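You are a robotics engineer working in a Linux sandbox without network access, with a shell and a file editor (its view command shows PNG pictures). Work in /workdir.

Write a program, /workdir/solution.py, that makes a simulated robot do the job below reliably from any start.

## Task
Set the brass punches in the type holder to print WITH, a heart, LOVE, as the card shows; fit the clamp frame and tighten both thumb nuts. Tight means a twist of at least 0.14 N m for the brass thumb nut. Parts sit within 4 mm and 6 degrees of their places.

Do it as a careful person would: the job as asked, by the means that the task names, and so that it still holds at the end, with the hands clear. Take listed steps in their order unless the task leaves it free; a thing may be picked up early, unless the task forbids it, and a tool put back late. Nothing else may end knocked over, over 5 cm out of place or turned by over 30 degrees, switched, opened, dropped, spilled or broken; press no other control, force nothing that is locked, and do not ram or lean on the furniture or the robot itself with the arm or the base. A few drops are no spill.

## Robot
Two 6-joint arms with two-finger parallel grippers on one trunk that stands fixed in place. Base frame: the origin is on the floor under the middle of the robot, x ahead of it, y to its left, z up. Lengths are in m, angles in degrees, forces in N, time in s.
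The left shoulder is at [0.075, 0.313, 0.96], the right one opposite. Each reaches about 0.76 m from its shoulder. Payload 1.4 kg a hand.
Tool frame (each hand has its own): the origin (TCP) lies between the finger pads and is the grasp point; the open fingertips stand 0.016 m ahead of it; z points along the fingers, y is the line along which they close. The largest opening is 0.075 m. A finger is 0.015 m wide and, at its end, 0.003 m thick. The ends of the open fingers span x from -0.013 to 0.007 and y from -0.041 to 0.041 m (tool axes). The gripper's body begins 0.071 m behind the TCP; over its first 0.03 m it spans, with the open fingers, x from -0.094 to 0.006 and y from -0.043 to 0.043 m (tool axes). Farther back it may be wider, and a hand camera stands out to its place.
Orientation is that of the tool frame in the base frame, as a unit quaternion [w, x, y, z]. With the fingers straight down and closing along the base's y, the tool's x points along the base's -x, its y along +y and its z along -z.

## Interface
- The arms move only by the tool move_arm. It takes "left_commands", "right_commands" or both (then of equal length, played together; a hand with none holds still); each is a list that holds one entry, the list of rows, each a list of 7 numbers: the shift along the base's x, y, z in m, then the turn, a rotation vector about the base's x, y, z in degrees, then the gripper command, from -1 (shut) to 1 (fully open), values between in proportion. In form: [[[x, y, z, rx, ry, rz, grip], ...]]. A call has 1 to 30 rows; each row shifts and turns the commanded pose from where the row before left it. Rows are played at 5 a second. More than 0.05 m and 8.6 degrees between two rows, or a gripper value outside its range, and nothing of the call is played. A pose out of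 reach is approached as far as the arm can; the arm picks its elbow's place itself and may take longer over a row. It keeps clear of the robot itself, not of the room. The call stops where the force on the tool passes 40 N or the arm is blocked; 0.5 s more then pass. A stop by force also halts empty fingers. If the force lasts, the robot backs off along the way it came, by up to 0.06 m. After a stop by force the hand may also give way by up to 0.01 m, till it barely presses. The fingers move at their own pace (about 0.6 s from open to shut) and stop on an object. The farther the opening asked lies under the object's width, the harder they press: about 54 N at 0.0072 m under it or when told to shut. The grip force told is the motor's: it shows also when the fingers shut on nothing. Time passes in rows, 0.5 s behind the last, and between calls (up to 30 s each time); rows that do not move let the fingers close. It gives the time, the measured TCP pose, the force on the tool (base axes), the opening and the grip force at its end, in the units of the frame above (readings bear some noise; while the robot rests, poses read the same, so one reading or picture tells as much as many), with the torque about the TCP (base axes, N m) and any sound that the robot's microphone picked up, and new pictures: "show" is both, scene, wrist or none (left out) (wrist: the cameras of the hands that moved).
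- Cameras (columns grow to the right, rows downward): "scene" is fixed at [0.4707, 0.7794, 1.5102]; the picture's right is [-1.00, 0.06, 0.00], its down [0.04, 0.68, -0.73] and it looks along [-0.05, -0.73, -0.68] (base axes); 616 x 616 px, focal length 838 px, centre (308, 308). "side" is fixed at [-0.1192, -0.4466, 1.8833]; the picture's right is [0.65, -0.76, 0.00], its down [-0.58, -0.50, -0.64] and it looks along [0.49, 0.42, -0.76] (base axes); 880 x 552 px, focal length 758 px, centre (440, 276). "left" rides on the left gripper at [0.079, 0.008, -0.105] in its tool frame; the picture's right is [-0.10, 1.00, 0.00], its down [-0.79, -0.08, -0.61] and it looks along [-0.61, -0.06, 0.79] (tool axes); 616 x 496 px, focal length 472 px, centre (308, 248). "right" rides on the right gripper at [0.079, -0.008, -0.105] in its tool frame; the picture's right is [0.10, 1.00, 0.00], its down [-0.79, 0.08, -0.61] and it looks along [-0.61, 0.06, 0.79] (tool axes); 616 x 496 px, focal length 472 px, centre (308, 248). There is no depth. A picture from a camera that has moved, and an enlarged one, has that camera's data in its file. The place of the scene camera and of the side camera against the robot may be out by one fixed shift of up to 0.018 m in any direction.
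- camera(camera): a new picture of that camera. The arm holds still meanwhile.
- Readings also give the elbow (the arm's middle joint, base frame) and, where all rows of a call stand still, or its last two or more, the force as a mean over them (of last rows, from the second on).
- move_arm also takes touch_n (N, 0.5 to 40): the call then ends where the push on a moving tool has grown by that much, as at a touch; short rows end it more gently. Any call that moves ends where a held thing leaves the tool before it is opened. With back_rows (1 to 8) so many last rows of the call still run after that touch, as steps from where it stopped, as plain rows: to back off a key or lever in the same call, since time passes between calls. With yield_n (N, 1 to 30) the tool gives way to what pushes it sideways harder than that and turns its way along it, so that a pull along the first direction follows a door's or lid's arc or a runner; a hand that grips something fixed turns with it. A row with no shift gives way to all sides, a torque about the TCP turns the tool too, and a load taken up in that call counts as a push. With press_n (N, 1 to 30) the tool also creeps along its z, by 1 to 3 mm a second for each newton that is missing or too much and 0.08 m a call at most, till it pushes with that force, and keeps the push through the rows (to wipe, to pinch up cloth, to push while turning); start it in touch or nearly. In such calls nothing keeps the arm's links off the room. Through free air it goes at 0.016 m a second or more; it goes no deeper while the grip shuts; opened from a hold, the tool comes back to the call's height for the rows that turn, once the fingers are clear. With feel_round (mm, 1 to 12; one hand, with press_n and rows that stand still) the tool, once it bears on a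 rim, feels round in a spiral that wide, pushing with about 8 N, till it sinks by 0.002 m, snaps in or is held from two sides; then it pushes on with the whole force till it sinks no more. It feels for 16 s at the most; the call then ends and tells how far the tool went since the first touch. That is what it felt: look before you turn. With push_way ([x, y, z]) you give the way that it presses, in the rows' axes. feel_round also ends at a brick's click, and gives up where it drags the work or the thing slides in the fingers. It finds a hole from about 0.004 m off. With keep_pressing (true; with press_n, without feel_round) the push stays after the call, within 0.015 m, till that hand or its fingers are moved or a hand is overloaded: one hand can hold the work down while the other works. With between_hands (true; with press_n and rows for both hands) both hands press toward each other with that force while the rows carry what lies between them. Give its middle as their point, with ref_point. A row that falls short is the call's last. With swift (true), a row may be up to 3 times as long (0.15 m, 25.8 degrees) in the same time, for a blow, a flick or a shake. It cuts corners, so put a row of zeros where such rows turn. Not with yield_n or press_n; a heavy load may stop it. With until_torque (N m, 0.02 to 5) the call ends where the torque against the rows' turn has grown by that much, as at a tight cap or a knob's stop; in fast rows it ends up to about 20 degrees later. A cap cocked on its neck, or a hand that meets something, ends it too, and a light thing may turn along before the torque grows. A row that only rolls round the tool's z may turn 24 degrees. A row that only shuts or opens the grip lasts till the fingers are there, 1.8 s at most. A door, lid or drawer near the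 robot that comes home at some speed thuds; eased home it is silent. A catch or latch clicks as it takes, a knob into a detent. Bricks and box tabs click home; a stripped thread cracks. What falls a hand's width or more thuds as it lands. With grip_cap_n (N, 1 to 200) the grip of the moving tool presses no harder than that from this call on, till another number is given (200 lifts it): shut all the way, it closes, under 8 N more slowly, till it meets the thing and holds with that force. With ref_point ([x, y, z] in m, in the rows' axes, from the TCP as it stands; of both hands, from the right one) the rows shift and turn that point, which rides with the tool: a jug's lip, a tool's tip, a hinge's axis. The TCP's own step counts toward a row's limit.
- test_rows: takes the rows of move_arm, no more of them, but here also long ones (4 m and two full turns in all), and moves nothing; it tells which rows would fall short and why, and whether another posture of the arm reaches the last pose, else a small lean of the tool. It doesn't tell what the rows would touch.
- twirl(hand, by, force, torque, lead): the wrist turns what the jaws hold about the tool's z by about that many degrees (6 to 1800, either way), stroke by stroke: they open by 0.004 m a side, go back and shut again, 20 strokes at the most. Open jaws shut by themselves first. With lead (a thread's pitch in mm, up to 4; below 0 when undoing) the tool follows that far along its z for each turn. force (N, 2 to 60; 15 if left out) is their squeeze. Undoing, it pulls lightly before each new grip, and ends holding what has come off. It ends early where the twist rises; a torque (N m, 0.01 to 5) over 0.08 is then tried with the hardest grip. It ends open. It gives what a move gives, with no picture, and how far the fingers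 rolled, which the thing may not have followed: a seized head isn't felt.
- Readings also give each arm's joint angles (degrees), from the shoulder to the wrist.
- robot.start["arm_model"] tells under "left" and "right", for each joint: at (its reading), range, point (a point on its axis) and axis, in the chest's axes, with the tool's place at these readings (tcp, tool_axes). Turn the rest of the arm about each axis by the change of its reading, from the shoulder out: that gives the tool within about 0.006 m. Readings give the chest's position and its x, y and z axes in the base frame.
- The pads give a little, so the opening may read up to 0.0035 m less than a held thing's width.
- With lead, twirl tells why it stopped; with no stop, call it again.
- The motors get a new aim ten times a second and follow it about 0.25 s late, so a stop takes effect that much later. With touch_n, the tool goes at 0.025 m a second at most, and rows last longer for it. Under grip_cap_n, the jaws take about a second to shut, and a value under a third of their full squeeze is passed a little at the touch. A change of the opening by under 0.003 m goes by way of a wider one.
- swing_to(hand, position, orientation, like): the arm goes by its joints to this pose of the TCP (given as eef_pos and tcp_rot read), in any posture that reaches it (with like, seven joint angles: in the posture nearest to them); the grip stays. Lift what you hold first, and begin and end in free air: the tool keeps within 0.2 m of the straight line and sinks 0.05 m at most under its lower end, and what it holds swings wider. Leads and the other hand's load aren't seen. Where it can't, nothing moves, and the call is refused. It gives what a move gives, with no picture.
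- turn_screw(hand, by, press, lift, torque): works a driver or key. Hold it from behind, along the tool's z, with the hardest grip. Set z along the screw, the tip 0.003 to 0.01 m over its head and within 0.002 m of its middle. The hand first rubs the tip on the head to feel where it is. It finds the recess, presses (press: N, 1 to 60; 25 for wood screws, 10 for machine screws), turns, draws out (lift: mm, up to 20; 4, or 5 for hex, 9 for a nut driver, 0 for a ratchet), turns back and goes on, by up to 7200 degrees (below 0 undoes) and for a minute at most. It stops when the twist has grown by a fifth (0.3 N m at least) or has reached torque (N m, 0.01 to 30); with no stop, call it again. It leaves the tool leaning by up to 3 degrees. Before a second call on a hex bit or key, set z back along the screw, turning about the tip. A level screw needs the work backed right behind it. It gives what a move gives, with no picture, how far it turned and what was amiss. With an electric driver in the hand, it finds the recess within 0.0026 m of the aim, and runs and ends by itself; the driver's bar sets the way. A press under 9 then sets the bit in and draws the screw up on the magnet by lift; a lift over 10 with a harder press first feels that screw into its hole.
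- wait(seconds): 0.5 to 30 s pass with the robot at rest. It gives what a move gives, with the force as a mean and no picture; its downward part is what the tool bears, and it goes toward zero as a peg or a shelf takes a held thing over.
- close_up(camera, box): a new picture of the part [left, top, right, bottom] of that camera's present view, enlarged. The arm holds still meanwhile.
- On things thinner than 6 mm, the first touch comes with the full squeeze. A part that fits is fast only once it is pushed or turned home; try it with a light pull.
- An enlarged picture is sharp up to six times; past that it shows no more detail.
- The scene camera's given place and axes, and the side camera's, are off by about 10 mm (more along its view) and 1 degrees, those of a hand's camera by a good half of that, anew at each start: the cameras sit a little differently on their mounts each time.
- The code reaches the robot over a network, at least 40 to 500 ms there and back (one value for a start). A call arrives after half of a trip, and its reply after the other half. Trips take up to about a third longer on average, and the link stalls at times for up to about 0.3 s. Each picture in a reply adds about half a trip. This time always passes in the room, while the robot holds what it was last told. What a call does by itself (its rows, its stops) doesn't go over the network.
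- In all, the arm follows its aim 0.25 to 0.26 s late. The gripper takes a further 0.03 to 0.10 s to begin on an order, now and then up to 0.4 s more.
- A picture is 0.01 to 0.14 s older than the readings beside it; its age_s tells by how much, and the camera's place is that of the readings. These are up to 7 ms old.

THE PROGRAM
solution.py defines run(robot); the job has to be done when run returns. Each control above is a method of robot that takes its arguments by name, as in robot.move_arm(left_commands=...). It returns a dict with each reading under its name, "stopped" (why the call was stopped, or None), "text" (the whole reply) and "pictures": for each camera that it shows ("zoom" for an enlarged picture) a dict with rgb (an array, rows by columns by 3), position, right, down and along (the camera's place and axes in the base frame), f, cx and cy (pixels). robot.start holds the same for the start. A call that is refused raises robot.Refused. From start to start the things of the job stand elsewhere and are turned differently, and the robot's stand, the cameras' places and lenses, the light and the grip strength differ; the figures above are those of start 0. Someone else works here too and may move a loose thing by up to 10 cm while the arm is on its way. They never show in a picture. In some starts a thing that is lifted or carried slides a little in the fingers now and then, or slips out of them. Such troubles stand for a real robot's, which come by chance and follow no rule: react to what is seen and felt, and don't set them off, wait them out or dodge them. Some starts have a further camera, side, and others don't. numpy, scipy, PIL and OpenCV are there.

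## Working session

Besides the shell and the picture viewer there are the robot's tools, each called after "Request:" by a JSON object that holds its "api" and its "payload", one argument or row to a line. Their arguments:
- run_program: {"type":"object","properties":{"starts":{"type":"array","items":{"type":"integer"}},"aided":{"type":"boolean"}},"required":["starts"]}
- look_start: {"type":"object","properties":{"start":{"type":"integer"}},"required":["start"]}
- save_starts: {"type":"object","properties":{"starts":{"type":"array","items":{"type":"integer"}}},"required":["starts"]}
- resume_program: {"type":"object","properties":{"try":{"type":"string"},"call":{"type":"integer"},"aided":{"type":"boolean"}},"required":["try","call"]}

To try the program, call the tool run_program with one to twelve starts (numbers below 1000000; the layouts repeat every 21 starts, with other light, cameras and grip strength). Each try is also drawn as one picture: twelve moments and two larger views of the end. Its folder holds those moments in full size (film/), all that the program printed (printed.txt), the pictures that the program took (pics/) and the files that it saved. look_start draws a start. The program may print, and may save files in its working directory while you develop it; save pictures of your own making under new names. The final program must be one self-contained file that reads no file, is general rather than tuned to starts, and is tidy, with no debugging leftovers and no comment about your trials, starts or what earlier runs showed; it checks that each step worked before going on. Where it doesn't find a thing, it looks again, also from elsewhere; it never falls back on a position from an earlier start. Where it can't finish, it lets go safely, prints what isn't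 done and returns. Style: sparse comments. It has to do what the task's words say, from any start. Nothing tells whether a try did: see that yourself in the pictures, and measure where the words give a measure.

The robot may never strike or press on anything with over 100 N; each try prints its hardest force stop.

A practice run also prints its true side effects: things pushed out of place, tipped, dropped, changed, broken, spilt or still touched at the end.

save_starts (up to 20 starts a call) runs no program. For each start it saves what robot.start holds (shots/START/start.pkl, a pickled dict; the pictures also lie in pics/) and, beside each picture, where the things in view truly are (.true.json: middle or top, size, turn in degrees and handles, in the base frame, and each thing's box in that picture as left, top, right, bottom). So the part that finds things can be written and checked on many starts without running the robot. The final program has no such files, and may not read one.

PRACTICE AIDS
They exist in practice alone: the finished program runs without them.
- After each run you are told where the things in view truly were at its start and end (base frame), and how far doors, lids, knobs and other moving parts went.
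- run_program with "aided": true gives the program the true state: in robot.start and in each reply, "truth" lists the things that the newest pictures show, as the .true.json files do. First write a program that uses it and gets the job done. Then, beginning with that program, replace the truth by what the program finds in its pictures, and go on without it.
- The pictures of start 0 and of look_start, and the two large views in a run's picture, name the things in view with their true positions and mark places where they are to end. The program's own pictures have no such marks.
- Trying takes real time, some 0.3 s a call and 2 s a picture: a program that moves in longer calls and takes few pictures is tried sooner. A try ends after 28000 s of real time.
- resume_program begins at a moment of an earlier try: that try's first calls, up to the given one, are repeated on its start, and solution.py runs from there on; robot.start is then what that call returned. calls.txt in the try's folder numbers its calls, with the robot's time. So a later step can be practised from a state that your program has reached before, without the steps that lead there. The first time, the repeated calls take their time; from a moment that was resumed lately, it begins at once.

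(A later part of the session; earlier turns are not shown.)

```bash
cd /workdir && cat src/e_arm.py src/f_world.py
```

```text
# ---------------------------------------------------------------- arms

class Trouble(Exception):
    pass


class Slipped(Trouble):
    pass


DEGREES = np.repeat([1, 180 / np.pi], 3)
STILL = np.zeros(6)


class Arm:
    """Moves one hand between true poses."""

    def __init__(self, world, side):
        self.world, self.robot, self.map, self.side = world, world.robot, world.map, side
        self.held, self.in_hand, self.least, self.asked, self.read, self.ahead = None, None, 0.0, 0.075, None, STILL
        self.note(self.robot.start)
        self.given_mount = self.mount = inv(self.read) @ camera_of(self.robot.start["pictures"][side])
        outward = np.sign(SHOULDER[side][1])
        self.home = tool_at(SHOULDER[side] + [0.2, 0.1 * outward, 0.02], 25 * outward)

    def note(self, reply):
        turned = Rotation.from_quat(np.roll(reply[self.side + "_tcp_rot"], -1)).as_matrix()
        before, self.read = self.read, pose(reply[self.side + "_eef_pos"], turned)
        self.opening, self.force = reply[self.side + "_opening"], A(reply[self.side + "_force"])
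        if before is not None:
            self.map.moved(self.side, joints(self.side, self.read) - joints(self.side, before))
        return reply

    @property
    def pose(self):
        return self.map.tool(self.side, self.read)

    def reach(self, T):
        return self.map.reach(self.side, T)

    def stretch(self, T):
        """From 0 to 1: the farther out the hand is, the less exactly it comes to rest."""
        return ramp(norm((place(T) - SHOULDER[self.side])[..., :2], axis=-1), 0.47, 0.65)

    def within_reach(self, poses, margin):
        """The poses, drawn toward the shoulder as far as is needed."""
        poses = np.array(poses)
        for _ in range(25):
            beyond = self.reach(poses) < margin
            poses[:, :2, 3] += 0.006 * beyond[:, None] * unit(SHOULDER[self.side] - place(poses))[:, :2]
        return poses

    def play(self, rows, **options):
        """Plays rows, and keeps count of how far the commanded pose is ahead of the measured one."""
        aim, grip = nudged(self.read, self.ahead), float(np.clip(self.asked / 0.0375 - 1, -1, 1))
        for first in range(0, len(rows), 30):
            part = rows[first:first + 30]
            commands = {self.side + "_commands": [[[*map(float, row), grip] for row in part]]}
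            reply = self.note(self.robot.move_arm(**commands, **options))
            aim = functools.reduce(nudged, A(part) / DEGREES, aim)
            if reply["stopped"] or "out of reach" in reply["text"]:
                aim = self.read
            self.ahead = between(self.read, aim)
            if self.held and self.opening < self.least:
                raise Slipped("the %s hand lost what it held" % self.side)
            if reply["stopped"]:
                break
        return reply

    def follow(self, poses, step=0.045, spin=8.3, **options):
        rows, last = [], nudged(self.read, self.ahead)
        for T in poses:
            read = self.map.reading_for(self.side, T, self.read)
            d, last = between(last, read) * DEGREES, read
            count = int(max(norm(d[:3]) / step, norm(d[3:]) / spin)) + 1
            rows += [d / count] * count
        return self.play(rows + [STILL], **options, **({"swift": True} if spin > 8.5 else {}))

    def go(self, T, step=0.012, within=8, tries=6):
        """A straight move, corrected till the hand is within some mm in its axes; tells whether nothing held it up."""
        for _ in range(tries):
            stopped = self.follow([T], step)["stopped"]
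            off = between(self.pose, T)
            free = not stopped and norm(off[:3]) < 0.008
            swing = abs(off[5]) * (self.held.shape.radius if self.held else 0)
            if not free or (np.maximum(abs(off[:3] @ T[:3, :3]), swing * Y) < A(within) * MM).all():
                break
            self.ahead = STILL
        return free

    def push(self, *shifts, step=0.003):
        """Shifts the commanded pose, whatever the hand touches."""
        counts = (norm(shifts, axis=1) / step).astype(int) + 1
        return self.play([*np.repeat(np.c_[shifts, 0 * A(shifts)] / counts[:, None], counts, 0), STILL])

    def grip(self, opening):
        self.asked = opening
        return self.play([STILL])

    def route(self, goal):
        """Poses from here to the goal, no higher than is needed to clear what stands on the table."""
        start = self.pose
        q0, q1 = joints(self.side, start), joints(self.side, goal)
        way, turns = norm(place(goal) - place(start)), abs(q1 - q0) / A([6.5] * 5 + [6.5 if self.held else 18])
        best = None
        for rise in (0, 0.02, 0.045, 0.08, 0.13, 0.19):
            t = np.linspace(0, 1, 3 + int(max(*turns, (way + 2.5 * rise) / 0.035)))[:, None]
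            edge = min(0.45, rise / (way + 2.5 * rise + 1e-3) + 1e-3)
            s, lift = ramp(t, 0.7 * edge, 1 - 0.7 * edge), rise * ramp(np.minimum(t, 1 - t), 0, edge)
            poses = A([chain(self.side, q)[2] for q in q0 + s * (q1 - q0)])
            poses[:, :3, 3] = place(start) + s * (place(goal) - place(start)) + lift * Z
            poses[1:-1] = self.within_reach(poses[1:-1], min(2, self.reach(goal), self.reach(start)))
            room = self.world.room_for_hand(poses, max(self.opening, self.asked), self.held, self.in_hand)
            lack = (np.minimum(0.02, min(room[0], room[-1]) + 0.1 * np.minimum(t, 1 - t)[:, 0] - 0.002) - room).max()
            if best is None or lack < best[0]:
                best = lack, [*poses[1:-1], goal]
            if lack <= 0:
                break
        return best[1]

    def sweep(self, goal):
        stopped = self.follow(self.route(goal), spin=8.3 if self.held else 24)["stopped"]
        self.ahead = STILL
        return not stopped

    def travel(self, goal):
        """Goes through free air, with the other hand out of the way."""
        for _ in range(3):
            for other in self.world.arms.values():
                if other is not self and norm(place(other.pose) - place(other.home)) > 0.06:
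                    other.sweep(other.home)
            if self.sweep(goal):
                return
            self.go(shift(z=0.02) @ self.pose)
        raise Trouble("the %s arm is blocked" % self.side)


# ---------------------------------------------------------------- finding and keeping track of things

# height over the table (None: any), headings, and the support and colour that a fit needs
LARGE = {BOARD: (0, range(-45, 136, 4), 0.65, 0.8), FRAME: (0.012, range(-130, -49, 3), 0.62, 0.58),
         HOLDER: (0, range(-130, -49, 3), 0.52, 0.55), CARD: (0, range(-120, -59, 4), 0.52, 0.25)}
SOUGHT = {**LARGE, STRAY_FRAME: (None, range(-180, 0, 3), 0.66, 0.6)}
LOOKOUTS = (40, 0.36, 22), (12, 0.36, 25), (-12, 0.34, 25), (-5, 0.26, 0), (40, 0.27, 0)
LOOSE = np.repeat([0.004, 0.15], 3)
PINCHED, ROCKING = A([[0.003, 0.001, 0.002, 0.002, 0.1, 0.005], [0.003, 0.003, 0.003, 0.003, 0.05, 0.03]])
CELL, CORNER, CELLS = 0.005, A([0.2, -0.7]), (281, 131)


def gap_between(shape, T0, T1):
    return norm(apply(T0, shape.corners) - apply(T1, shape.corners), axis=1).max()


def small(thing):
    return thing.shape.radius < 0.03


class World:
    def __init__(self, robot):
        self.robot, self.map = robot, Map()
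        self.arms = {side: Arm(self, side) for side in SHOULDER}
        self.white, self.dull, self.fitted = {}, collections.defaultdict(list), {}
        self.base, self.rest, self.clamped, self.surveys = HOLDER, None, False, 0
        self.to_edge = self.to_clutter = np.ones(CELLS, np.float32)

    @property
    def holder(self):
        return self.get(HOLDER)

    @property
    def things(self):
        """What lies loose, the frame's rest, and the parts that ride on the holder."""
        holder = self.holder
        for part, seat in self.fitted.items() if holder else ():
            part.T = holder.T @ seat
        return self.map.things + [self.rest] * bool(self.rest) + list(self.fitted) * bool(holder)

    def get(self, shape):
        return next((t for t in self.map.things if t.shape.kind is shape and (t.named or not small(t))), None)

    def complete(self):
        return all(map(self.get, LARGE)) and sum(map(small, self.map.things)) >= len(PUNCHES) + 2

    def aim(self, lens):
        """Gives a lens the best present estimate of its pose."""
        lens.things, arm = self.things, self.arms.get(lens.name)
        if not arm:
            lens.camera = nudged(lens.given, self.map.of("scene"))
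            return lens
        tool = self.map.tool(arm.side, lens.given @ inv(arm.given_mount))
        lens.camera = tool @ pose(R=rot(np.degrees(self.map.of(arm.side)[CAMERA_TURN]))) @ arm.mount
        lens.hand = Thing(gripper(round(lens.opening / MM, 1)), tool)
        if arm.held:
            arm.held.T = tool @ arm.in_hand
            lens.things = self.things + [arm.held]
        return lens

    def view(self, camera, whole=None, around=None, half=0.05):
        if whole is None:
            picture = self.robot.camera(camera=camera)["pictures"][camera]
        else:
            reach_px = whole.size / whole.size[0] * np.clip(half * whole.scale(around), 52, 300)
            middle = np.clip(whole.project(around), reach_px, whole.size - reach_px)
            box = [int(c) for c in (*(middle - reach_px), *(middle + reach_px))]
            picture = self.robot.close_up(camera=camera, box=box)["pictures"]["zoom"]
        view = View(picture, self.white.setdefault(camera, table_white(np.asarray(picture["rgb"]))))
        view.name, view.given = camera, view.camera
        if camera in self.arms:
            view.opening = self.arms[camera].opening
            view.mask -= view.outline([self.aim(view).hand], int(0.008 * view.f))
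        return self.aim(view)

    def calibrate(self, arm):
        """Finds where the fingertips are for the hand's camera; the brightest of several pictures shows them best."""
        inward, brightest, fits = -np.sign(SHOULDER[arm.side][1]), 0, []
        for azimuth, lean in ((25, 0), (5, 5), (15, -10), (35, 15), (-10, 0), (20, 25)):
            arm.travel(self.lookout(arm, inward * azimuth, 0.33, lean))
            picture = self.robot.camera(camera=arm.side)["pictures"][arm.side]
            brightest = np.maximum(brightest, np.asarray(picture["rgb"]))
            self.white[arm.side] = table_white(brightest)
            view = View(dict(picture, rgb=brightest), self.white[arm.side])
            view.camera = arm.given_mount
            fits.append(find_fingers(view, round(arm.opening / MM, 1)))
            if len(fits) > 1 and fits[-1].support > 0.93:
                break
        arm.mount = inv(best_of(fits).T) @ arm.given_mount

    def lookout(self, arm, azimuth, radius, lean, height=0.97):
        return tool_at(SHOULDER[arm.side] * [1, 1, 0] + rot(azimuth * Z) @ [radius, 0, height], azimuth, lean)

    def record(self, view, thing, fit):
        thing.named |= fit.letter > 0.85
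        if thing.shape is NUT:
            fit.T = fit.T @ turn(Z, heading((inv(fit.T) @ thing.T)[:3, 0]))
        self.map.observe(view, thing, fit)
        board, holder = self.get(BOARD), self.holder
        floors = [TABLE]
        if small(thing) and holder and holder.distance(place(thing.T) * [1, 1, 0] + (TABLE + 0.004) * Z) < 0:
            floors = [TABLE + POCKET_FLOOR * MM] * (thing.shape is not NUT)
        elif small(thing) and (not board or board.distance(thing.middle * [1, 1, 0] + TABLE * Z) < 0.01):
            floors = []
        if not small(thing) and thing.floor:
            self.map.settle(thing, thing.floor, np.inf)
        elif floors:
            self.map.settle(thing, floors[0])
        for twin in [t for t in self.map.things if small(t) and small(thing) and t is not thing]:
            if thing.distance(twin.middle) < 0 and twin.distance(thing.middle) < 0:
                self.map.remove(twin)
        if thing.shape is FRAME:
            self.rest = Thing(REST, thing.T @ shift(z=-0.012))
        self.aim(view)

    def track(self, view, thing, least=0.0):
        """Fits a known thing again near its place; tells whether it is there."""
        if thing not in self.map.things:
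            return False
        radius = np.clip(2.5 * self.map.doubt(view, thing) + 0.005, 0.008, 0.06)
        spin = 2 if not small(thing) else 8
        poses = [about(thing.middle, turn(Z, k * spin)) @ thing.T for k in (0, 1, -1, 2, -2)]
        freedom = np.repeat([0.05, 0.2], 3) if small(thing) else self.map.freedom(view, thing.T, thing.floor)
        fit = refit(view, thing.shape, poses, radius, thing, freedom)
        if small(thing):
            fit = polished(view, fit, thing)
            facing = thing.shape.faces(apply(inv(fit.T), view.eye)) and fit.letter
            good = believable(fit) and (not facing or fit.letter > 0.85)
        else:
            good = fit.support > max(least, LARGE[thing.shape.kind][2] - 0.05) and fit.share > 0.1
        if good:
            self.record(view, thing, fit)
        return good

    def measure(self, view, thing, nudges=(), freedom=LOOSE, axes=np.eye(3)):
        """The pose of a held or fitted part as the view shows it, or None."""
        fits = []
        for T in by_letter(view, thing.shape, thing.T, thing) + [thing.T, *nudges]:
            fits.append(Fit(view, thing.shape, T, but=thing, freedom=freedom, axes=axes))
            if fits[-1].support > 0.68 + 0.07 * small(thing) and (fits[-1].letter > 0.9 or not thing.shape.glyph):
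                break
        fit = best_of(fits)
        surprise = 0.12 * (gap_between(thing.shape, fit.T, thing.T) > 0.004)
        return fit.T if fit.support > surprise + (0.4 if fit.letter > 0.85 else 0.55) else None

    def seek_missing(self, view):
        frames = [FRAME] + [STRAY_FRAME] * (self.surveys > 0 and view.name != "scene")
        for shape in [BOARD, *frames] * (not self.clamped) + [self.base, CARD]:
            if not self.get(shape.kind):
                self.seek_large(view, shape)

    def seek_large(self, view, shape):
        height, yaws, support, tint = SOUGHT.get(shape) or SOUGHT[shape.kind]
        floor = None if height is None else TABLE + height
        turned = lambda p: [flat(*p[:2], yaw, floor or TABLE + 0.005) for yaw in yaws]
        lookalikes = {HOLDER: [FRAME, BOARD], FRAME: [HOLDER] * (floor is None)}.get(shape.kind, [])
        mask, view.mask = view.mask, view.mask * (1 - view.outline(filter(None, map(self.get, lookalikes))))
        areas = [(A([0.55, 0]), 0.42)]
        if shape is CARD:
            middles = grid(np.arange(0.45, 0.76, 0.08), np.arange(-0.56, 0.6, 0.08), [TABLE + 0.05])
            found = [search(view, [(shape, T) for T in turned(p)[::2]], p, 0.045, 0.004)[0]
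                     for p in middles[view.inside(middles, 30) & (view.scale(middles) > 1100)]]
            areas = [(place(T), 0.025) for _, _, T in sorted(found, key=lambda f: -f[0])[:2]]
        fits = [refit(view, shape, turned(p), radius, None, self.map.freedom(view, turned(p)[0], floor))
                for p, radius in areas]
        view.mask = mask
        fits = [fit for fit in fits if fit.support > support and fit.tint > tint and fit.share > 0.6]
        if fits:
            self.record(view, self.get(shape.kind) or Thing(shape, best_of(fits).T, floor), best_of(fits))

    def study(self, view, wanted):
        """Accounts for the punches and nuts in a close view; gives those that are seen."""
        visible = [t for t in self.map.things if small(t) and wanted(t.middle) and view.share(t) > 0.6]
        seen = [t for t in sorted(visible, key=lambda t: norm(t.middle - view.eye)) if self.track(view, t)]
        missing, tried = [t for t in visible if t not in seen], []
        while True:
            view.things = [t for t in view.things if t not in missing]
            spots = [p for p in view.brass_spots(self.brassy(view.things)) if wanted(p) and
                     view.inside(p, 0.016 * view.scale(p)) and all(norm(p - q) > 0.006 for q in tried)]
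            if not spots:
                break
            tried.append(spots[0])
            mask = view.mask
            view.mask = mask * (1 - view.outline(self.brassy(view.things)))
            fit = recognise(view, spots[0])
            view.mask = mask
            if not believable(fit) or abs(fit.middle[2] - TABLE - 0.02) > 0.06:
                self.dull[view.name].append(spots[0])
                continue
            thing = (fit.letter > 0.85 and self.get(fit.shape)) or self.kin(view, fit, seen)
            missing = [t for t in missing if t is not thing]
            if thing.shape is not fit.shape:
                self.map.remove(thing)
                thing.shape, thing.named = fit.shape, False
            self.record(view, thing, fit)
            seen.append(thing)
        for thing in missing:
            if view.share(thing) > 0.85 and self.gone(view, thing):
                self.map.remove(thing)
        self.aim(view)
        return seen

    def kin(self, view, fit, seen):
        """The known thing that a fit most likely stands for, or else a new one."""
        alike = [t for t in self.map.things if t not in seen and small(t) and (t.shape is NUT) == (fit.shape is NUT)
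                 and not (t.named and fit.letter > 0.85)
                 and norm(t.middle - fit.middle) < 0.015 + 2 * self.map.doubt(view, t)]
        return min(alike, key=lambda t: norm(t.middle - fit.middle), default=Thing(fit.shape, fit.T))

    def gone(self, view, thing):
        return thing in self.map.things and self.map.doubt(view, thing) < 0.008 and self.colour_on(view, thing) < 0.25

    def brassy(self, things):
        rows = [Thing(FULL_ROW, t.T) for t in things if t.shape is self.base is not HOLDER]
        return rows + [t for t in things if small(t) or t.shape is CARD]

    @staticmethod
    def colour_on(view, thing):
        area = view.outline([thing]) * view.mask
        return (getattr(view, thing.shape.colour) * area).sum() / (area.sum() + 1)

    def scan(self, camera, focus=None, radius=0.06):
        """Brings the map up to date with what a camera shows, round a focus or everywhere."""
        view = self.view(camera)
        wanted = lambda p: focus is None or norm((p - focus)[:2]) < radius
        large = [t for t in map(self.get, LARGE) if t and view.share(t) > 0.25
                 and (focus is None or t.distance(focus) < radius)]
        view.seen = [t for t in large if self.track(view, t, 0.76)]
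        if focus is None:
            self.seek_missing(view)
        if focus is not None:
            close = [t for t in self.map.things if small(t) and wanted(t.middle) and view.share(t) > 0.6]
            view.seen += [t for t in close if view.scale(t.middle) > 2200 and self.track(view, t)]
        zoomed = []
        while len(zoomed) < 12:
            doubtful = [t.middle for t in self.map.things if small(t) and t not in view.seen and view.share(t) > 0.7
                        and (focus is not None or self.colour_on(view, t) < 0.25 or self.map.doubt(view, t) > 0.006)]
            strange = [p for p in view.brass_spots(self.brassy(view.things)) if view.inside(p, 0.014 * view.scale(p))
                       and sum(norm(p - q) < 0.02 for q in self.dull[camera]) < 2 + self.surveys]
            places = [p for p in doubtful + strange if wanted(p) and view.scale(p) > 500 + 400 * (camera != "scene")
                      and all(norm(view.project(p) - q) > 0.025 * view.scale(p) for q in zoomed)]
            if not places:
                break
            zoomed.append(view.project(places[0]))
            view.seen += self.study(self.view(camera, view, places[0], 0.06), wanted)
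            self.aim(view)
        for thing in (t for t in large if t not in view.seen):
            if self.track(view, thing):
                view.seen.append(thing)
            elif view.share(thing) > 0.7 and thing.shape in (self.base, FRAME):
                self.seek_large(view, thing.shape)
        return view

    def survey(self, done=lambda: False):
        """Looks the table over with every camera, each time from slightly other places."""
        rng, views = np.random.default_rng(self.surveys), []
        for arm in self.arms.values():
            arm.travel(arm.home)
        views.append(self.scan("scene"))
        for side, inward in (("left", -1), ("right", 1)):
            for azimuth, radius, lean in LOOKOUTS:
                if done():
                    return views
                jitter = rng.uniform(-1, 1, 3) * [14, 0.03, 6] * (self.surveys > 0)
                self.arms[side].travel(self.lookout(self.arms[side], *A([inward * azimuth, radius, lean]) + jitter))
                views.append(self.scan(side))
        self.surveys += 1
        return views

    def chart_table(self, views):
        """Maps the bare table: its edges, and the things on it that are no part of the job."""
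        cells = np.dstack([*np.meshgrid(*(CORNER[k] + CELL * np.arange(CELLS[1 - k]) for k in (0, 1))),
                           np.full(CELLS, TABLE)])
        votes, weights = np.zeros((2, *CELLS), np.float32)
        for view in map(self.aim, views):
            clear = view.mask * (1 - view.outline(self.things, int(0.006 * view.f / (view.eye[2] - TABLE))))
            weight = sample(clear, view.project(cells), cv2.BORDER_CONSTANT) * (view.scale(cells) / 1000) ** 2
            votes += weight * sample(view.plain, view.project(cells))
            weights += weight
        bare = cv2.morphologyEx(np.uint8(votes > 0.45 * weights), cv2.MORPH_OPEN, np.ones((3, 3)))
        for thing in self.things:
            bare |= thing.distance(cells * [1, 1, 0] + thing.middle[2] * Z) < (0.014 if small(thing) else 0.024)
        _, labels, stats, _ = cv2.connectedComponentsWithStats(bare)
        table = np.zeros(CELLS, np.uint8)
        cv2.fillConvexPoly(table, cv2.convexHull(cv2.findNonZero(np.uint8(labels == 1 + stats[1:, 4].argmax()))), 1)
        self.to_edge = CELL * cv2.distanceTransform(np.pad(table, 1), cv2.DIST_L2, 5)[1:-1, 1:-1]
        clutter = cv2.morphologyEx(np.uint8((bare == 0) & (weights > 0) & (self.to_edge > 0.015)), cv2.MORPH_OPEN,
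                                   np.ones((2, 2)))
        self.to_clutter = CELL * (cv2.distanceTransform(1 - clutter, cv2.DIST_L2, 5) - 1)

    @staticmethod
    def lookup(chart, P):
        i, j = np.moveaxis(((P[..., :2] - CORNER) / CELL).round().astype(int), -1, 0)
        return chart[np.clip(j, 0, CELLS[0] - 1), np.clip(i, 0, CELLS[1] - 1)]

    def room(self, P, but=(), limit=0.03):
        """The distance from each point to the nearest thing, up to a limit."""
        room, low, high = np.full(P.shape[:-1], limit), P.reshape(-1, 3).min(0), P.reshape(-1, 3).max(0)
        for thing in self.things:
            middle, radius = thing.middle, thing.shape.radius + limit
            if thing not in but and norm(middle - np.clip(middle, low, high)) < radius:
                near = np.square(P - middle).sum(-1) < radius ** 2
                room[near] = np.minimum(room[near], thing.distance(P[near]) - 0.012 * (thing.shape is CARD))
        return room

    def room_for_hand(self, poses, opening, held=None, in_hand=None):
        skin = gripper(round(opening / MM)).skin
        if held:
            skin = np.r_[skin, apply(in_hand, held.shape.dots[0][::4])]
        P = apply(A(poses), skin)
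        return np.minimum(self.room(P), P[..., 2] - TABLE).min(-1)
```

```bash
cd /workdir && cat src/g_plan.py; cat dev/tail.py dev/jobtail.py dev/chaos.py dev/y2.py dev/y4.py mk.sh dev/t.sh dev/st.sh
```

```text
# ---------------------------------------------------------------- grasps

HOVER = 0.04
GRASP = [("pick", float, (4, 4)), ("hold", float, (4, 4)), ("width", float), ("cost", float), ("kind", int)]
TIP = A([(6, 0, 16), (-4.5, 0, 16)]) * MM
PAD = A([p for p in grid(np.arange(-27, 6.1, 1.5), [0], np.arange(-8, 16.1, 1.5)) if p[0] > 0.95 * p[2] - 20]) * MM
OUTPOSTS = np.r_[grid([-4, 6], [-18, 18], [16]), grid([-31, -12], [-23, 23], [-12]),
                 grid([-94, -43], [-43, 0, 43], [-61]), grid([62, 96], [-24, 0, 24], [-87, -125])] * MM


def tips_at(x, y, z, yaw, lean=0.0):
    """The tool with its tips over a place (in mm), their lower corner at that height."""
    T = tool_at((0, 0, 0), yaw, lean)
    corners = apply(T, TIP)
    return pose(A([x, y, z]) * MM - [*corners.mean(0)[:2], corners[:, 2].min()]) @ T


def punch_grasps(shape):
    a, grasps = width_of(shape) / 2, []
    choices = grid(np.arange(-102, 103, 6), np.arange(-9, 10, 3) * MM, np.arange(8.5, 24, 3) * MM)
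    tools = tool_at(np.c_[choices[:, 1], 0 * choices[:, 1], choices[:, 2]], 0, choices[:, 0]) @ shift(-MM, 0, -0.011)
    x, _, z = np.moveaxis(apply(tools, PAD), -1, 0)
    for yaw, half, width in ((0, a, 0.018), (180, a, 0.018), (90, 0.009, 2 * a), (270, 0.009, 2 * a)):
        area = 2.25 * ((abs(x) < half) & (z > 0) & (z < 0.022)).sum(1)
        on_flange = ((abs(x) < half + 0.0015) & (z < 0.008)).any(1) & (yaw % 180 == 0)
        grasps += [(turn(Z, yaw) @ tools[k],) * 2 + (width, 0.4 * ramp(area[k], 150, 40) + 8 * abs(choices[k, 1]),
                                                     1000 * yaw + choices[k, 0])
                   for k in np.flatnonzero((area > 40) & ~on_flange)]
    return grasps


def holder_grasps():
    """Over its whole width, or by its nearer wall with the hand leaning outward."""
    grasps = []
    for kind, (yaw, lean) in enumerate(grid([0, 180], [-24, -12, 0, 12, 24, 36])):
        grasps.append((tips_at(0, 0, 3, yaw, lean),) * 2 + (0.048, 0, kind))
        for slant in range(0, 36, 5):
            at = shift(0, -0.0185, 0.0116 - 0.007 * np.sin(np.radians(slant)))
            grasps.append((at @ turn(X, slant) @ tips_at(0, 0, 0, yaw, lean), tips_at(0, -18.7, 10.5, yaw, lean),
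                           0.0105, 0.4 + abs(lean) / 40 + slant / 100, 100 + kind))
    return grasps


def frame_grasps():
    """Across its width: with the tips past its lower face, or, if it lies flat, only with their ends."""
    grasps = []
    for x, yaw, lean in grid([-24, 0, 24], [0, 180], range(-24, 43, 6)):
        for slant, z, cost in ((0, -2, 0), (5, -0.5, 0.25), (9, -0.5, 0.45), (0, 1.6, 0.6 + abs(x) / 60)):
            tool = shift(0, 0.022, z * MM) @ turn(X, slant) @ tips_at(x if yaw else -x, -22, 0, yaw, lean)
            grasps.append((tool, tool, 0.044, cost + (24 - x) / 120, len(grasps)))
    return grasps


@functools.lru_cache(None)
def grasps_of(shape):
    if shape.kind is HOLDER:
        grasps = holder_grasps()
    elif shape.kind is FRAME:
        grasps = frame_grasps()
    elif shape is NUT:
        grasps = [(tips_at(0, 0, 2.2, yaw, lean),) * 2 + (0.0218, 0, k)
                  for k, (yaw, lean) in enumerate(grid(range(0, 360, 20), range(-24, 43, 12)))]
    else:
        grasps = punch_grasps(shape)
    return np.rec.array(grasps, GRASP)


@functools.lru_cache(None)
def fitting_grasps(shape):
    """Upright grasps for the holder; a punch juts out past the fingers toward its neighbour."""
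    if shape is NUT:
        return grasps_of(NUT)[grasps_of(NUT).hold[:, 2, 2] < -0.999]
    tool = tips_at(width_of(shape) / 2 / MM - 8.2, 0, 9.5, 180)
    flips = (0, 180) if shape in [PUNCHES[k] for k in "IHO"] else (0,)
    return np.rec.array([(turn(Z, flip) @ tool,) * 2 + (0.018, 0, -1 - flip) for flip in flips], GRASP)


def slanted(thing, grasps, angles):
    """The same grasps, also taken askew: the thing turns as the fingers shut."""
    sets = [grasps.copy() for _ in angles]
    for each, angle in zip(sets, angles):
        each.pick = inv(thing.T) @ about(thing.middle, turn(Z, angle)) @ thing.T @ grasps.pick
        each.cost += abs(angle) / 25
    return np.concatenate(sets).view(np.recarray)


def grounded(shape, T, floor=TABLE):
    T = T.copy()
    T[..., 2, 3] += floor - apply(T, shape.corners)[..., 2].min(-1)
    return T


def clears_table(poses):
    corners = np.r_[TIP, A([(-94, 0, -61), (96, 0, -87), (96, 0, -125)]) * MM]
    return (apply(poses, corners)[..., 2] - A([1.5, 1.5, 6, 8, 8]) * MM).min(-1) > TABLE


def strain(arm, poses):
    """The cost of holding the hand so: endless beyond reach or in the table."""
    margin = np.minimum(arm.reach(poses), arm.reach(poses @ shift(z=-HOVER)))
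    cost = 0.3 * ramp(margin, 14, 0) + 0.15 * ((180 - tilt(poses)) / 45) ** 2 + 0.4 * arm.stretch(poses) ** 2
    return np.where((margin > 0.5) & clears_table(poses), cost, np.inf)


# ---------------------------------------------------------------- plans

Plan = collections.namedtuple("Plan", "cost arm grasp spread release")


class Planner:
    def __init__(self, world):
        self.world, self.bench = world, None
        self.failures = collections.Counter()

    def crowding(self, thing, tool, width, spread, least=0.0012):
        """The cost of what stands near the hand as it comes to a pose and shuts."""
        way = A([tool @ shift(z=-back) for back in (0, 0.012, 0.025, HOVER)])
        P = np.r_[apply(way, gripper(round(spread / MM)).skin).reshape(-1, 3),
                  apply(tool, gripper(round(width / MM)).skin)]
        room = self.world.room(P, [thing], 0.008).min()
        return 0.6 * ramp(room, 0.007, 0) ** 2 if room > least and P[:, 2].min() > TABLE - 0.002 + least else np.inf

    def approach(self, thing, grasp, T):
        """The cost of a grasp among the neighbours, and the opening to come with."""
        body = thing.shape.solids[-1] if small(thing) else A([[0, 0, 0]])
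        span = max(grasp.width, 2 * abs(apply(inv(grasp.pick), body)[:, 1]).max() * small(thing))
        return min((self.crowding(thing, T @ grasp.pick, grasp.width, span + gap) + cost, span + gap)
                   for gap, cost in ((0.012, 0), (0.007, 0.2)))

    def holds(self, arm, thing, grasps):
        """The best usable grasp of each kind, best first."""
        costs, best, tries = grasps.cost + strain(arm, thing.T @ grasps.pick), {}, collections.Counter()
        for k in np.argsort(costs)[:np.isfinite(costs).sum()]:
            kind = grasps.kind[k]
            if tries[kind] < 10 and costs[k] < best.get(kind, [np.inf])[0] - 0.05:
                tries[kind] += 1
                cost, spread = self.approach(thing, grasps[k], thing.T)
                if costs[k] + cost < best.get(kind, [np.inf])[0]:
                    best[kind] = Plan(costs[k] + cost, arm, grasps[k], spread, None)
        plans = [p._replace(cost=p.cost + self.failures[thing, arm, p.grasp.kind]) for p in best.values()]
        return sorted(plans, key=lambda p: p.cost)

    def spots(self, thing):
        """Free places on the table and their costs."""
        world = self.world
        P = grid(np.arange(0.25, 0.68, 0.011), np.arange(-0.6, 0.5, 0.011), [TABLE + 0.003])
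        room = np.min([world.room(P, [thing], 0.05), world.lookup(world.to_clutter, P) - 0.005,
                       world.lookup(world.to_edge, P) + 0.006, self.bench.distance(P) - 0.006], 0)
        cost = 0.5 * ramp(room, 0.045, 0.02) + 0.6 * norm(P - place(self.bench.T), axis=1)
        return P[room > 0.026], cost[room > 0.026]

    def prospects(self, thing, poses):
        """About how many moves a thing will still need from each of some poses that are alike in tilt."""
        arms = self.world.arms
        if tilt(poses[0]) > 45:
            grasps = grasps_of(thing.shape)
            upright = np.any([clears_table(self.rocked(thing, flat(0, 0), grasps, share) @ grasps.hold)
                              for share in (-1, 1)], 0)
            grasps = grasps[upright & clears_table(poses[0] @ grasps.hold)]
            holds = grasps.hold[np.unique(grasps.kind, return_index=True)[1]]
            return np.min([1.5 + self.awkward(thing, arm, poses @ G) for arm in arms.values() for G in holds] +
                          [2.5 + 2 * poses[:, 0, 3]], 0)
        flips = (0,) if thing.named or thing.shape is NUT else (0, 180)
        beyond = np.maximum(norm((place(poses) - SHOULDER["right"])[:, :2], axis=1) - 0.45, 0)
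        holds = fitting_grasps(thing.shape).hold[::1 + 3 * (thing.shape is NUT)]
        return np.mean([np.min([self.awkward(thing, arms["right"], poses @ turn(Z, flip) @ G) for G in holds] +
                               [1.2 + 2 * beyond], 0) for flip in flips], 0)

    def awkward(self, thing, arm, tools):
        """Strain, and a rough measure of crowding, for many poses of the hand."""
        costs = strain(arm, tools)
        usable = np.isfinite(costs)
        if usable.any():
            room = self.world.room(apply(tools[usable], OUTPOSTS), [thing], 0.01).min(-1)
            costs[usable] += np.where(room > 0.003, 0.3 * ramp(room, 0.01, 0.003), np.inf)
        return costs

    @staticmethod
    def rocked(thing, poses, grasps, share):
        """Poses tipped about the closing axis by a share of the angle from which the thing surely falls back."""
        axis = grasps.hold[..., :3, 1]
        half_base = np.where(abs(axis[..., 1]) > 0.5, width_of(thing.shape) / 2, 0.013)
        limit = 0.66 * np.degrees(np.arctan(half_base / 0.0103))
        return grounded(thing.shape, poses @ pose(R=rot(share * limit[..., None] * axis)))

    def shuttle(self, thing):
        """The best move of a small thing to a place from which it is easier to fit."""
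        spots, costs = self.spots(thing)
        if not len(spots):
            return None
        keep = np.unique(np.r_[np.argsort(costs)[:45], np.argsort(costs)[::len(costs) // 45 + 1]])
        yaws = np.arange(0, 360, 15)
        upright = (pose(spots[keep])[:, None] @ turn(Z, yaws)).reshape(-1, 4, 4)
        faces, options = [upright], []
        if tilt(thing.T) > 65:
            faces.append(upright @ pose(R=thing.T[:3, :3]) @ pose(-thing.shape.middle))
        holds = [plan for arm in self.world.arms.values() for plan in self.holds(
            arm, thing, slanted(thing, grasps_of(thing.shape), (0, -12, 12, -24, 24) if thing.shape.glyph else (0,)))]
        for landings in (grounded(thing.shape, face) for face in faces):
            values = self.prospects(thing, landings) + np.repeat(costs[keep], len(yaws))
            shares = (0, -0.5, 0.5, -0.75, 0.75, -1, 1) if tilt(landings[0]) < 45 < tilt(thing.T) else (0,)
            for plan, share in ((plan, share) for plan in holds for share in shares):
                if clears_table(self.rocked(thing, landings[0], plan.grasp, share) @ plan.grasp.hold):
                    poses = self.rocked(thing, landings, plan.grasp, share)
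                    totals = plan.cost + values + strain(plan.arm, poses @ plan.grasp.hold) + 0.3 * share ** 2
                    options += [plan._replace(cost=totals[k], release=poses[k]) for k in np.argsort(totals)[:80:2]]
        return self.cheapest(thing, options)

    def cheapest(self, thing, options):
        best = None
        for plan in sorted(options, key=lambda p: p.cost)[:1500]:
            if plan.cost >= (best.cost - 0.03 if best else np.inf):
                break
            width = plan.grasp.width
            cost = plan.cost + self.crowding(thing, plan.release @ plan.grasp.hold, width, width + 0.01)
            if cost < (best.cost if best else np.inf):
                best = plan._replace(cost=cost)
        return best

    def transfers(self, thing, goals):
        """For each goal of a large thing the cost of the best way to bring it there, and those ways."""
        holds = [plan for arm in self.world.arms.values() for plan in self.holds(arm, thing, grasps_of(thing.shape))]
        costs = [plan.cost + strain(plan.arm, goals @ plan.grasp.hold) for plan in holds]
        return holds, A(costs).reshape(len(holds), len(goals))

    def transfer(self, thing, goal):
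        holds, costs = self.transfers(thing, goal[None])
        return self.cheapest(thing, [plan._replace(cost=cost, release=goal) for plan, (cost,) in zip(holds, costs)])

    def in_the_way(self, poses, margin=0.028):
        """The loose small things, and which of them a holder at each pose would crowd."""
        loose = [t for t in self.world.map.things if small(t)]
        local = apply(inv(poses), A([t.middle for t in loose]).reshape(-1, 3))
        return loose, norm(np.maximum(abs(local[..., :2]) - [0.113, 0.024], 0), axis=-1) < margin

    def choose_bench(self):
        """Picks the place where the holder is worked on: in upright reach of the right hand."""
        world, holder, frame = self.world, self.world.holder, self.world.get(FRAME)
        choices = grid(np.arange(0.26, 0.56, 0.006), np.arange(-0.56, 0.05, 0.012), range(-114, -65, 6))
        poses = np.r_[[holder.T], pose(np.c_[choices[:, :2], np.full(len(choices), TABLE)]) @ turn(Z, choices[:, 2])]
        cost = np.where(np.arange(len(poses)) == 0, -1.0, abs(heading(poses[:, :3, 0]) + 90) / 120) - poses[:, 1, 3]
        for x, yaw in ((-62, 180), (62, 180), *grid([-STUD, STUD], [90, 30, 150])):
            tools = poses @ tips_at(x, 0, 20, 0) @ turn(Z, -yaw)
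            cost += strain(world.arms["right"], tools) / 3
        keep = np.isfinite(cost)
        poses, cost = poses[keep], cost[keep]
        rim_points = apply(poses, dotted(rim(113, 24, 3), 12)[0])
        movable = [t for t in world.things if small(t) or t is holder]
        room = np.minimum(world.room(rim_points, movable, 0.04), world.lookup(world.to_clutter, rim_points)).min(1)
        edge = world.lookup(world.to_edge, rim_points * 0.8 + 0.2 * place(poses)[:, None]).min(1)
        sweep = apply(poses, np.concatenate([circle(x, 103, 98, 24) for x in (-STUD, STUD)]) * MM)
        cost += 1.5 * ramp(room, 0.025, 0.008) + 2 * ramp(room, 0.01, 0.004) + ramp(edge, 0.03, 0.005)
        cost += 0.7 * self.in_the_way(poses)[1].sum(1)
        cost += np.where((room > 0.004) & (edge > 0.006) & (world.room(sweep).min(1) > 0), 0, np.inf)
        order = np.argsort(cost)[:min(600, np.isfinite(cost).sum())]
        poses, cost = poses[order], cost[order]
        moved = norm(place(poses) - place(holder.T), axis=1) > 1e-6
        cost += moved * np.minimum(self.transfers(holder, poses)[1].min(0, initial=5), 5)
        if frame:
            cost += np.minimum(self.transfers(frame, poses @ shift(z=0.02))[1].min(0, initial=5), 5)
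        if not len(poses):
            raise Trouble("there is no room for the holder within reach")
        self.bench = Thing(HOLDER, poses[cost.argmin()])
        return cost.min()




# ================================================================ development only
import pickle, time, traceback
np.set_printoptions(linewidth=200,suppress=True,precision=4)
NAME={v:k for k,v in PUNCHES.items()}; NAME.update({STRAY_FRAME:'stray',NUT:'nut',HOLDER:'holder',FRAME:'frame',BOARD:'board',CARD:'card',REST:'rest'})
LOG=[]; LINES=[]; NPIC=[0]; NOW=[0.]
def say(*a):
    LINES.append('%3d p%-3d %5.0f '%(len(LOG),NPIC[0],NOW[0])+' '.join(('%.2f'%x if isinstance(x,(float,np.floating)) else str(x)) for x in a))
def mm(v): return np.round(np.asarray(v)*1e3,1)
def nm(t): return NAME.get(t.shape.kind,'?')+('' if t.named or t.shape.glyph is None else '?')
def ps(T): return '%s yaw %.1f tilt %.1f'%(mm(place(T)),heading(T[:3,0]),tilt(T))
class Spy:
    def __init__(s,r): s.r=r; s.start=r.start; s.Refused=r.Refused
    def __getattr__(s,n):
        def call(**k):
            try: r=getattr(s.r,n)(**k)
            except s.Refused as e: LOG.append((n,k,{'refused':str(e)})); say('REFUSED',n,str(e)[:200]); raise
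            LOG.append((n,k,{a:({c:{x:y for x,y in p.items() if x!='rgb'} for c,p in b.items()} if a=='pictures' else b) for a,b in r.items()}))
            NPIC[0]+=len(r.get('pictures') or {}); NOW[0]=r.get('t',NOW[0])
            ex=[l for l in r['text'].split('\n') if l.strip() and not l.startswith(('t:','left_','right_','chest','zoom','The picture')) and 'joints allow' not in l and n not in('close_up','camera')]
            if ex or r.get('stopped'): say('   ##',n,r.get('stopped'),[e[:420] for e in ex if not e.startswith("stopped")])
            return r
        return call
def wrap(cls,name,before=None,after=None):
    f=getattr(cls,name)
    def g(*a,**k):
        if before: before(*a,**k)
        r=f(*a,**k)
        if after: after(r,*a,**k)
        return r
    setattr(cls,name,g)
WORLD=[]
_best=best_of
def best_of(fits):
    f=_best(fits)
    if WORLD: WORLD[-1].last_fit=f
    return f
wrap(World,'__init__',after=lambda r,s,*a: WORLD.append(s))
wrap(World,'record',before=lambda s,v,t,f: setattr(s,'_was',(t.T.copy(),t in s.map.things)),after=lambda r,s,v,t,f: (f.shape.radius>.03 or not s._was[1] or norm(place(t.T)-place(s._was[0]))>.001) and say('  saw' if s._was[1] else '  NEW',v.name[0],nm(t),ps(t.T),'d',mm(place(t.T)-place(s._was[0])),'sup',f.support,'tint',f.tint,'let',float(f.letter),'sh',f.share))
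wrap(World,'track',after=lambda r,s,v,t,least=0: r or least or say('  miss',v.name[0],nm(t)))
wrap(World,'calibrate',after=lambda r,s,a: say('mount',a.side,mm(place(a.mount)-place(a.given_mount)),rotvec(a.mount@inv(a.given_mount)).round(2)))
def dump():
    w=WORLD[-1]
    for t in w.map.things: say('MAP',nm(t),ps(t.T))
    for h in SHOULDER:
        e=w.map.of(h); say(h,'dq',np.degrees(e[:6]).round(1),'sag',(e[6:12]*1e3).round(1),'shift',mm(e[18:21]),'cam',np.degrees(e[21:24]).round(2),'foot',mm(e[24:27]),np.degrees(e[27:29]).round(1),'link',mm(e[30:]))
def guarded(main):
    def run(robot):
        t0=time.process_time()
        try: main(Spy(robot))
        except Exception: print(traceback.format_exc()[-900:]); say(traceback.format_exc())
        finally:
            if WORLD: dump()
            if getattr(robot,'replay',False) is not True:
                open('trace.txt','w').write('\n'.join(LINES)+'\n'); pickle.dump((LOG,{k:v for k,v in robot.start.items()}),open('log.pkl','wb')); pickle.dump(SNAP,open('snap.pkl','wb'))
            print('calls',len(LOG),'pics',NPIC[0],'t',NOW[0],'cpu %.0f'%(time.process_time()-t0))
    return run
SNAP={}
def snap(v,extra=()):
    w=WORLD[-1]; w.aim(v)
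    SNAP[v.index]=dict(camera=v.camera,name=v.name,white=w.white[v.name],hand=v.hand and (v.hand.T,v.opening),things=[(NAME.get(t.shape.kind),t.T.copy()) for t in v.things],extra=[(NAME.get(t.shape.kind),t.T.copy()) for t in extra])
def _viewed(v,s,*a,**k): v.index=NPIC[0]; snap(v)
wrap(World,'view',after=_viewed)
wrap(World,'scan',after=lambda v,s,*a,**k: snap(v))
wrap(World,'measure',after=lambda r,s,v,*a,**k: snap(v,[s.last_fit]))
import io
JOB=[]; CK={}
SHAPES={id(k):v for k,v in NAME.items()}
def freeze(job):
    class P(pickle.Pickler):
        def persistent_id(s,o):
            if isinstance(o,Shape) and id(o) in SHAPES: return SHAPES.get(id(o),'x')
            if isinstance(o,Spy): return 'robot'
            if isinstance(o,type) and o.__name__ in CLASSES: return 'cls'+o.__name__
    b=io.BytesIO(); P(b).dump(job); return b.getvalue()
CLASSES={c.__name__:c for c in (Job,World,Map,Arm,Planner,Thing,Fit,Plan,Shape)}
def thaw(data,robot):
    class U(pickle.Unpickler):
        def persistent_load(s,k): return robot if k=='robot' else CLASSES[k[3:]] if k.startswith('cls') else {v:q for q,v in NAME.items()}.get(k)
    return U(io.BytesIO(data)).load()
def gs(p,t): return '%s lean %.0f slant %.0f w%.1f sp%.0f k%d c%.2f'%(p.arm.side,180-tilt(t.T@p.grasp.pick),norm(rotvec(p.grasp.pick@inv(p.grasp.hold))),p.grasp.width*1e3,p.spread*1e3,p.grasp.kind,p.cost)
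def checkpoint(job):
    job.world.last_fit=None; CK[BASE[0]+len(LOG)]=freeze(job); say('CK',BASE[0]+len(LOG))
BASE=[0]
wrap(Job,'step',before=checkpoint)
wrap(Job,'take',before=lambda s,t,p: say('TAKE',nm(t),ps(t.T),gs(p,t),'' if p.release is None else '-> '+ps(p.release)),after=lambda r,s,t,p: say('  took' if r else '  NOT TAKEN','op',p.arm.opening*1e3))
wrap(Job,'check_hold',before=lambda s,a,v: setattr(s,'_ih',a.in_hand),after=lambda r,s,a,v: say('  hold',r,'d',mm(place(a.in_hand)-place(s._ih)),rotvec(a.in_hand@inv(s._ih)).round(1),'sup',s.world.last_fit.support,'let',float(s.world.last_fit.letter),'sh',s.world.last_fit.share))
wrap(Job,'set_punch',before=lambda s,p,h: say('SET',nm(p)),after=lambda r,s,p,h: say('  set',nm(p),ps(s.world.fitted[p]) if p in s.world.fitted else 'FAILED '+ps(inv(h.T)@p.T)))
wrap(Job,'recover',before=lambda s,a: say('SLIPPED/RECOVER',a.side,nm(a.held),'op',a.opening*1e3))
wrap(Trouble,'__init__',before=lambda s,*a: say('TROUBLE',*a))
wrap(World,'survey',before=lambda s,*a: say('SURVEY'))
wrap(Job,'put_back',before=lambda s: say('PUT BACK'))
wrap(Job,'confirm_frame',after=lambda r,s,a,f,h: say('  frame',s.world.clamped,ps(inv(h.T)@s.world.last_fit.T),s.world.last_fit.support))
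wrap(Planner,'choose_bench',after=lambda r,s: say('BENCH',ps(s.bench.T),r))
def _rel(a):
    h=a.world.holder
    return '' if not (a.held and h and h.distance(place(a.pose))<.04) else 'in holder %s %s'%(mm(place(inv(h.T)@a.pose@a.in_hand)),rotvec(inv(h.T)@a.pose@a.in_hand).round(1))
wrap(Arm,'go',before=lambda a,T,*x,**k: setattr(a,'_n',len(LOG)),after=lambda r,a,T,*x,**k: say('    go',r,'n',len(LOG)-a._n,'err',mm(place(a.pose)-place(T)),'%.1f'%norm(rotvec(a.pose@inv(T))),'F',a.force.round(),_rel(a)))
wrap(Arm,'push',after=lambda r,a,*d,**k: say('    push',mm(d[0]),len(d),'F',a.force.round(),_rel(a)))
def finish():
    pickle.dump(CK,open('ck.pkl','wb'))
def resumed(robot,run,call):
    job=thaw(pickle.load(open('/workdir/runs/%s/ck.pkl'%run,'rb'))[call],robot); BASE[0]=call; WORLD.append(job.world)
    job.world.__dict__.setdefault('clamped',False); job.__dict__.setdefault('twists',collections.Counter()); job.__dict__.setdefault('misses',collections.Counter())
    for a in job.world.arms.values():
        a.ahead=a.ahead if len(getattr(a,'ahead',[]))==6 else STILL
        if a.side+'_eef_pos' in robot.start: a.note(robot.start)
    return job
wrap(Job,'check_row',after=lambda r,s,h: say('  row',len(s.row),mm([T[0,3] for _,T in s.seats])))
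def truth(word):
    T=next((r[2]['truth'] for r in LOG[::-1] if r[2].get('truth')),[])
    return [(t['name'],t.get('centre'),t.get('yaw'),t.get('tilt')) for t in T if word in t['name']]
def _nutsay(r,s,h,stud):
    w=s.world; f=w.last_fit
    say('  NUT',stud,r,'holder',ps(h.T),'fit',mm(place(inv(h.T)@f.T)),'sup',f.support,'tw',s.twists[stud],[t[1:3] for t in truth('nut') if t[1][2]>.775])
wrap(Job,'sight_nut',after=_nutsay)
def _fol(r,a,poses,*x,**k):
    if 'until_torque' in k or (a.held and a.held.shape is NUT and len(poses)==1 and x==(0.003,)): say('    follow',k,r['stopped'],'err',mm(place(a.pose)-place(poses[-1])),'left %.0f'%norm(rotvec(a.pose@inv(poses[-1]))),'F',a.force.round(),r[a.side+'_moment'],'op',a.opening*1e3,_rel(a))
wrap(Arm,'follow',after=_fol)
# dev only: opens the fingers at random to rehearse the recovery from drops
import os,re
_m=re.search(r'start(\d+)',os.getcwd()); START=int(_m[1]) if _m else -1
RNG=np.random.default_rng(abs(START)); DOOM=[0]; DROPS=collections.Counter()
def _doom(r,s,t,p):
    kind='frame' if t.shape.kind is FRAME else 'nut' if t.shape is NUT else 'holder' if t.shape.kind is HOLDER else 'punch'
    prob,most,calls={'frame':(.9,2,3),'nut':(.5,2,2),'holder':(.4,1,1),'punch':(.17,4,2)}[kind]; DOOM[0]=0
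    if r and START>=1000 and DROPS[kind]<most and RNG.random()<prob: DROPS[kind]+=1; DOOM[0]=RNG.integers(1,calls+1)
wrap(Job,'take',after=_doom)
_play=Arm.play
def play(s,rows,**o):
    if s.held and DOOM[0]:
        DOOM[0]-=1
        if not DOOM[0]:
            _play(s,list(rows[:RNG.integers(1,len(rows))])+[STILL],**o); say('CHAOS drop',nm(s.held),ps(s.pose@s.in_hand))
            s.grip(min(.075,s.opening+.012)); s.grip(0)
    return _play(s,rows,**o)
Arm.play=play
print('cwd',os.getcwd()[-40:])
_run=run
def main(robot):
    try: _run(robot)
    finally: finish()
run=guarded(main)
def probe(job):
    "dev only: torque at which each nut starts to move"
    arm=job.right; h=job.world.holder
    for stud in job.nuts:
        way=job.stroke(h,stud,NUT_SEAT)@NUT_GRIP; T=way[len(way)//2]; arm.asked=.034
        arm.travel(T@shift(z=-HOVER)); job.sight_nut(h,stud); arm.go(T@shift(z=-.02),within=2); arm.go(T,within=1,tries=3); arm.grip(0)
        for k in range(6):
            r=arm.play([np.r_[0,0,0,arm.read[:3,2]]*1.2,STILL,STILL]); say('PROBE',stud,r['right_moment'][2],[t[2] for t in truth('nut')],joints('right',arm.read)[5])
        arm.grip(.034); arm.go(arm.pose@shift(z=-HOVER))
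def main(robot):
    job=resumed(robot,'018_start1',593)
    try:
        job.work(lambda: len(LOG)<520); checkpoint(job); probe(job)
    finally: finish()
run=guarded(main)
#!/bin/bash
# mk.sh [dev files...] : build solution.py
cat src/*.py "$@" > solution.py && python -c "import ast;ast.parse(open('solution.py').read())" && wc -l solution.py
#!/bin/bash
# t.sh RUN [skip] [n] : trace without routine sightings
grep -v "MAP\| dq \|saw . holder\|saw . board\|saw . card\|miss . card\|miss . board" runs/$1/trace.txt | tail -n +${2:-1} | head -${3:-70} | cut -c1-${4:-420}
#!/bin/bash
for f in /workdir/runs/$1_start*/trace.txt; do s=${f#*start}; echo "${s%/*}: NOTTAKEN $(grep -c 'NOT TAKEN' $f) takes $(grep -c ' TAKE ' $f) putback $(grep -c 'PUT BACK' $f) slip $(grep -c SLIPPED $f) survey $(grep -c SURVEY $f) trouble $(grep -c TROUBLE $f) failed $(grep -c FAILED $f) holdF $(grep -c 'hold False' $f) goF $(grep -c 'go False' $f) strokes $(grep -c ' NUT ' $f) nutmiss $(grep ' NUT ' $f | grep -c '20 False') pushes $(grep -c ' push ' $f)"; done
```

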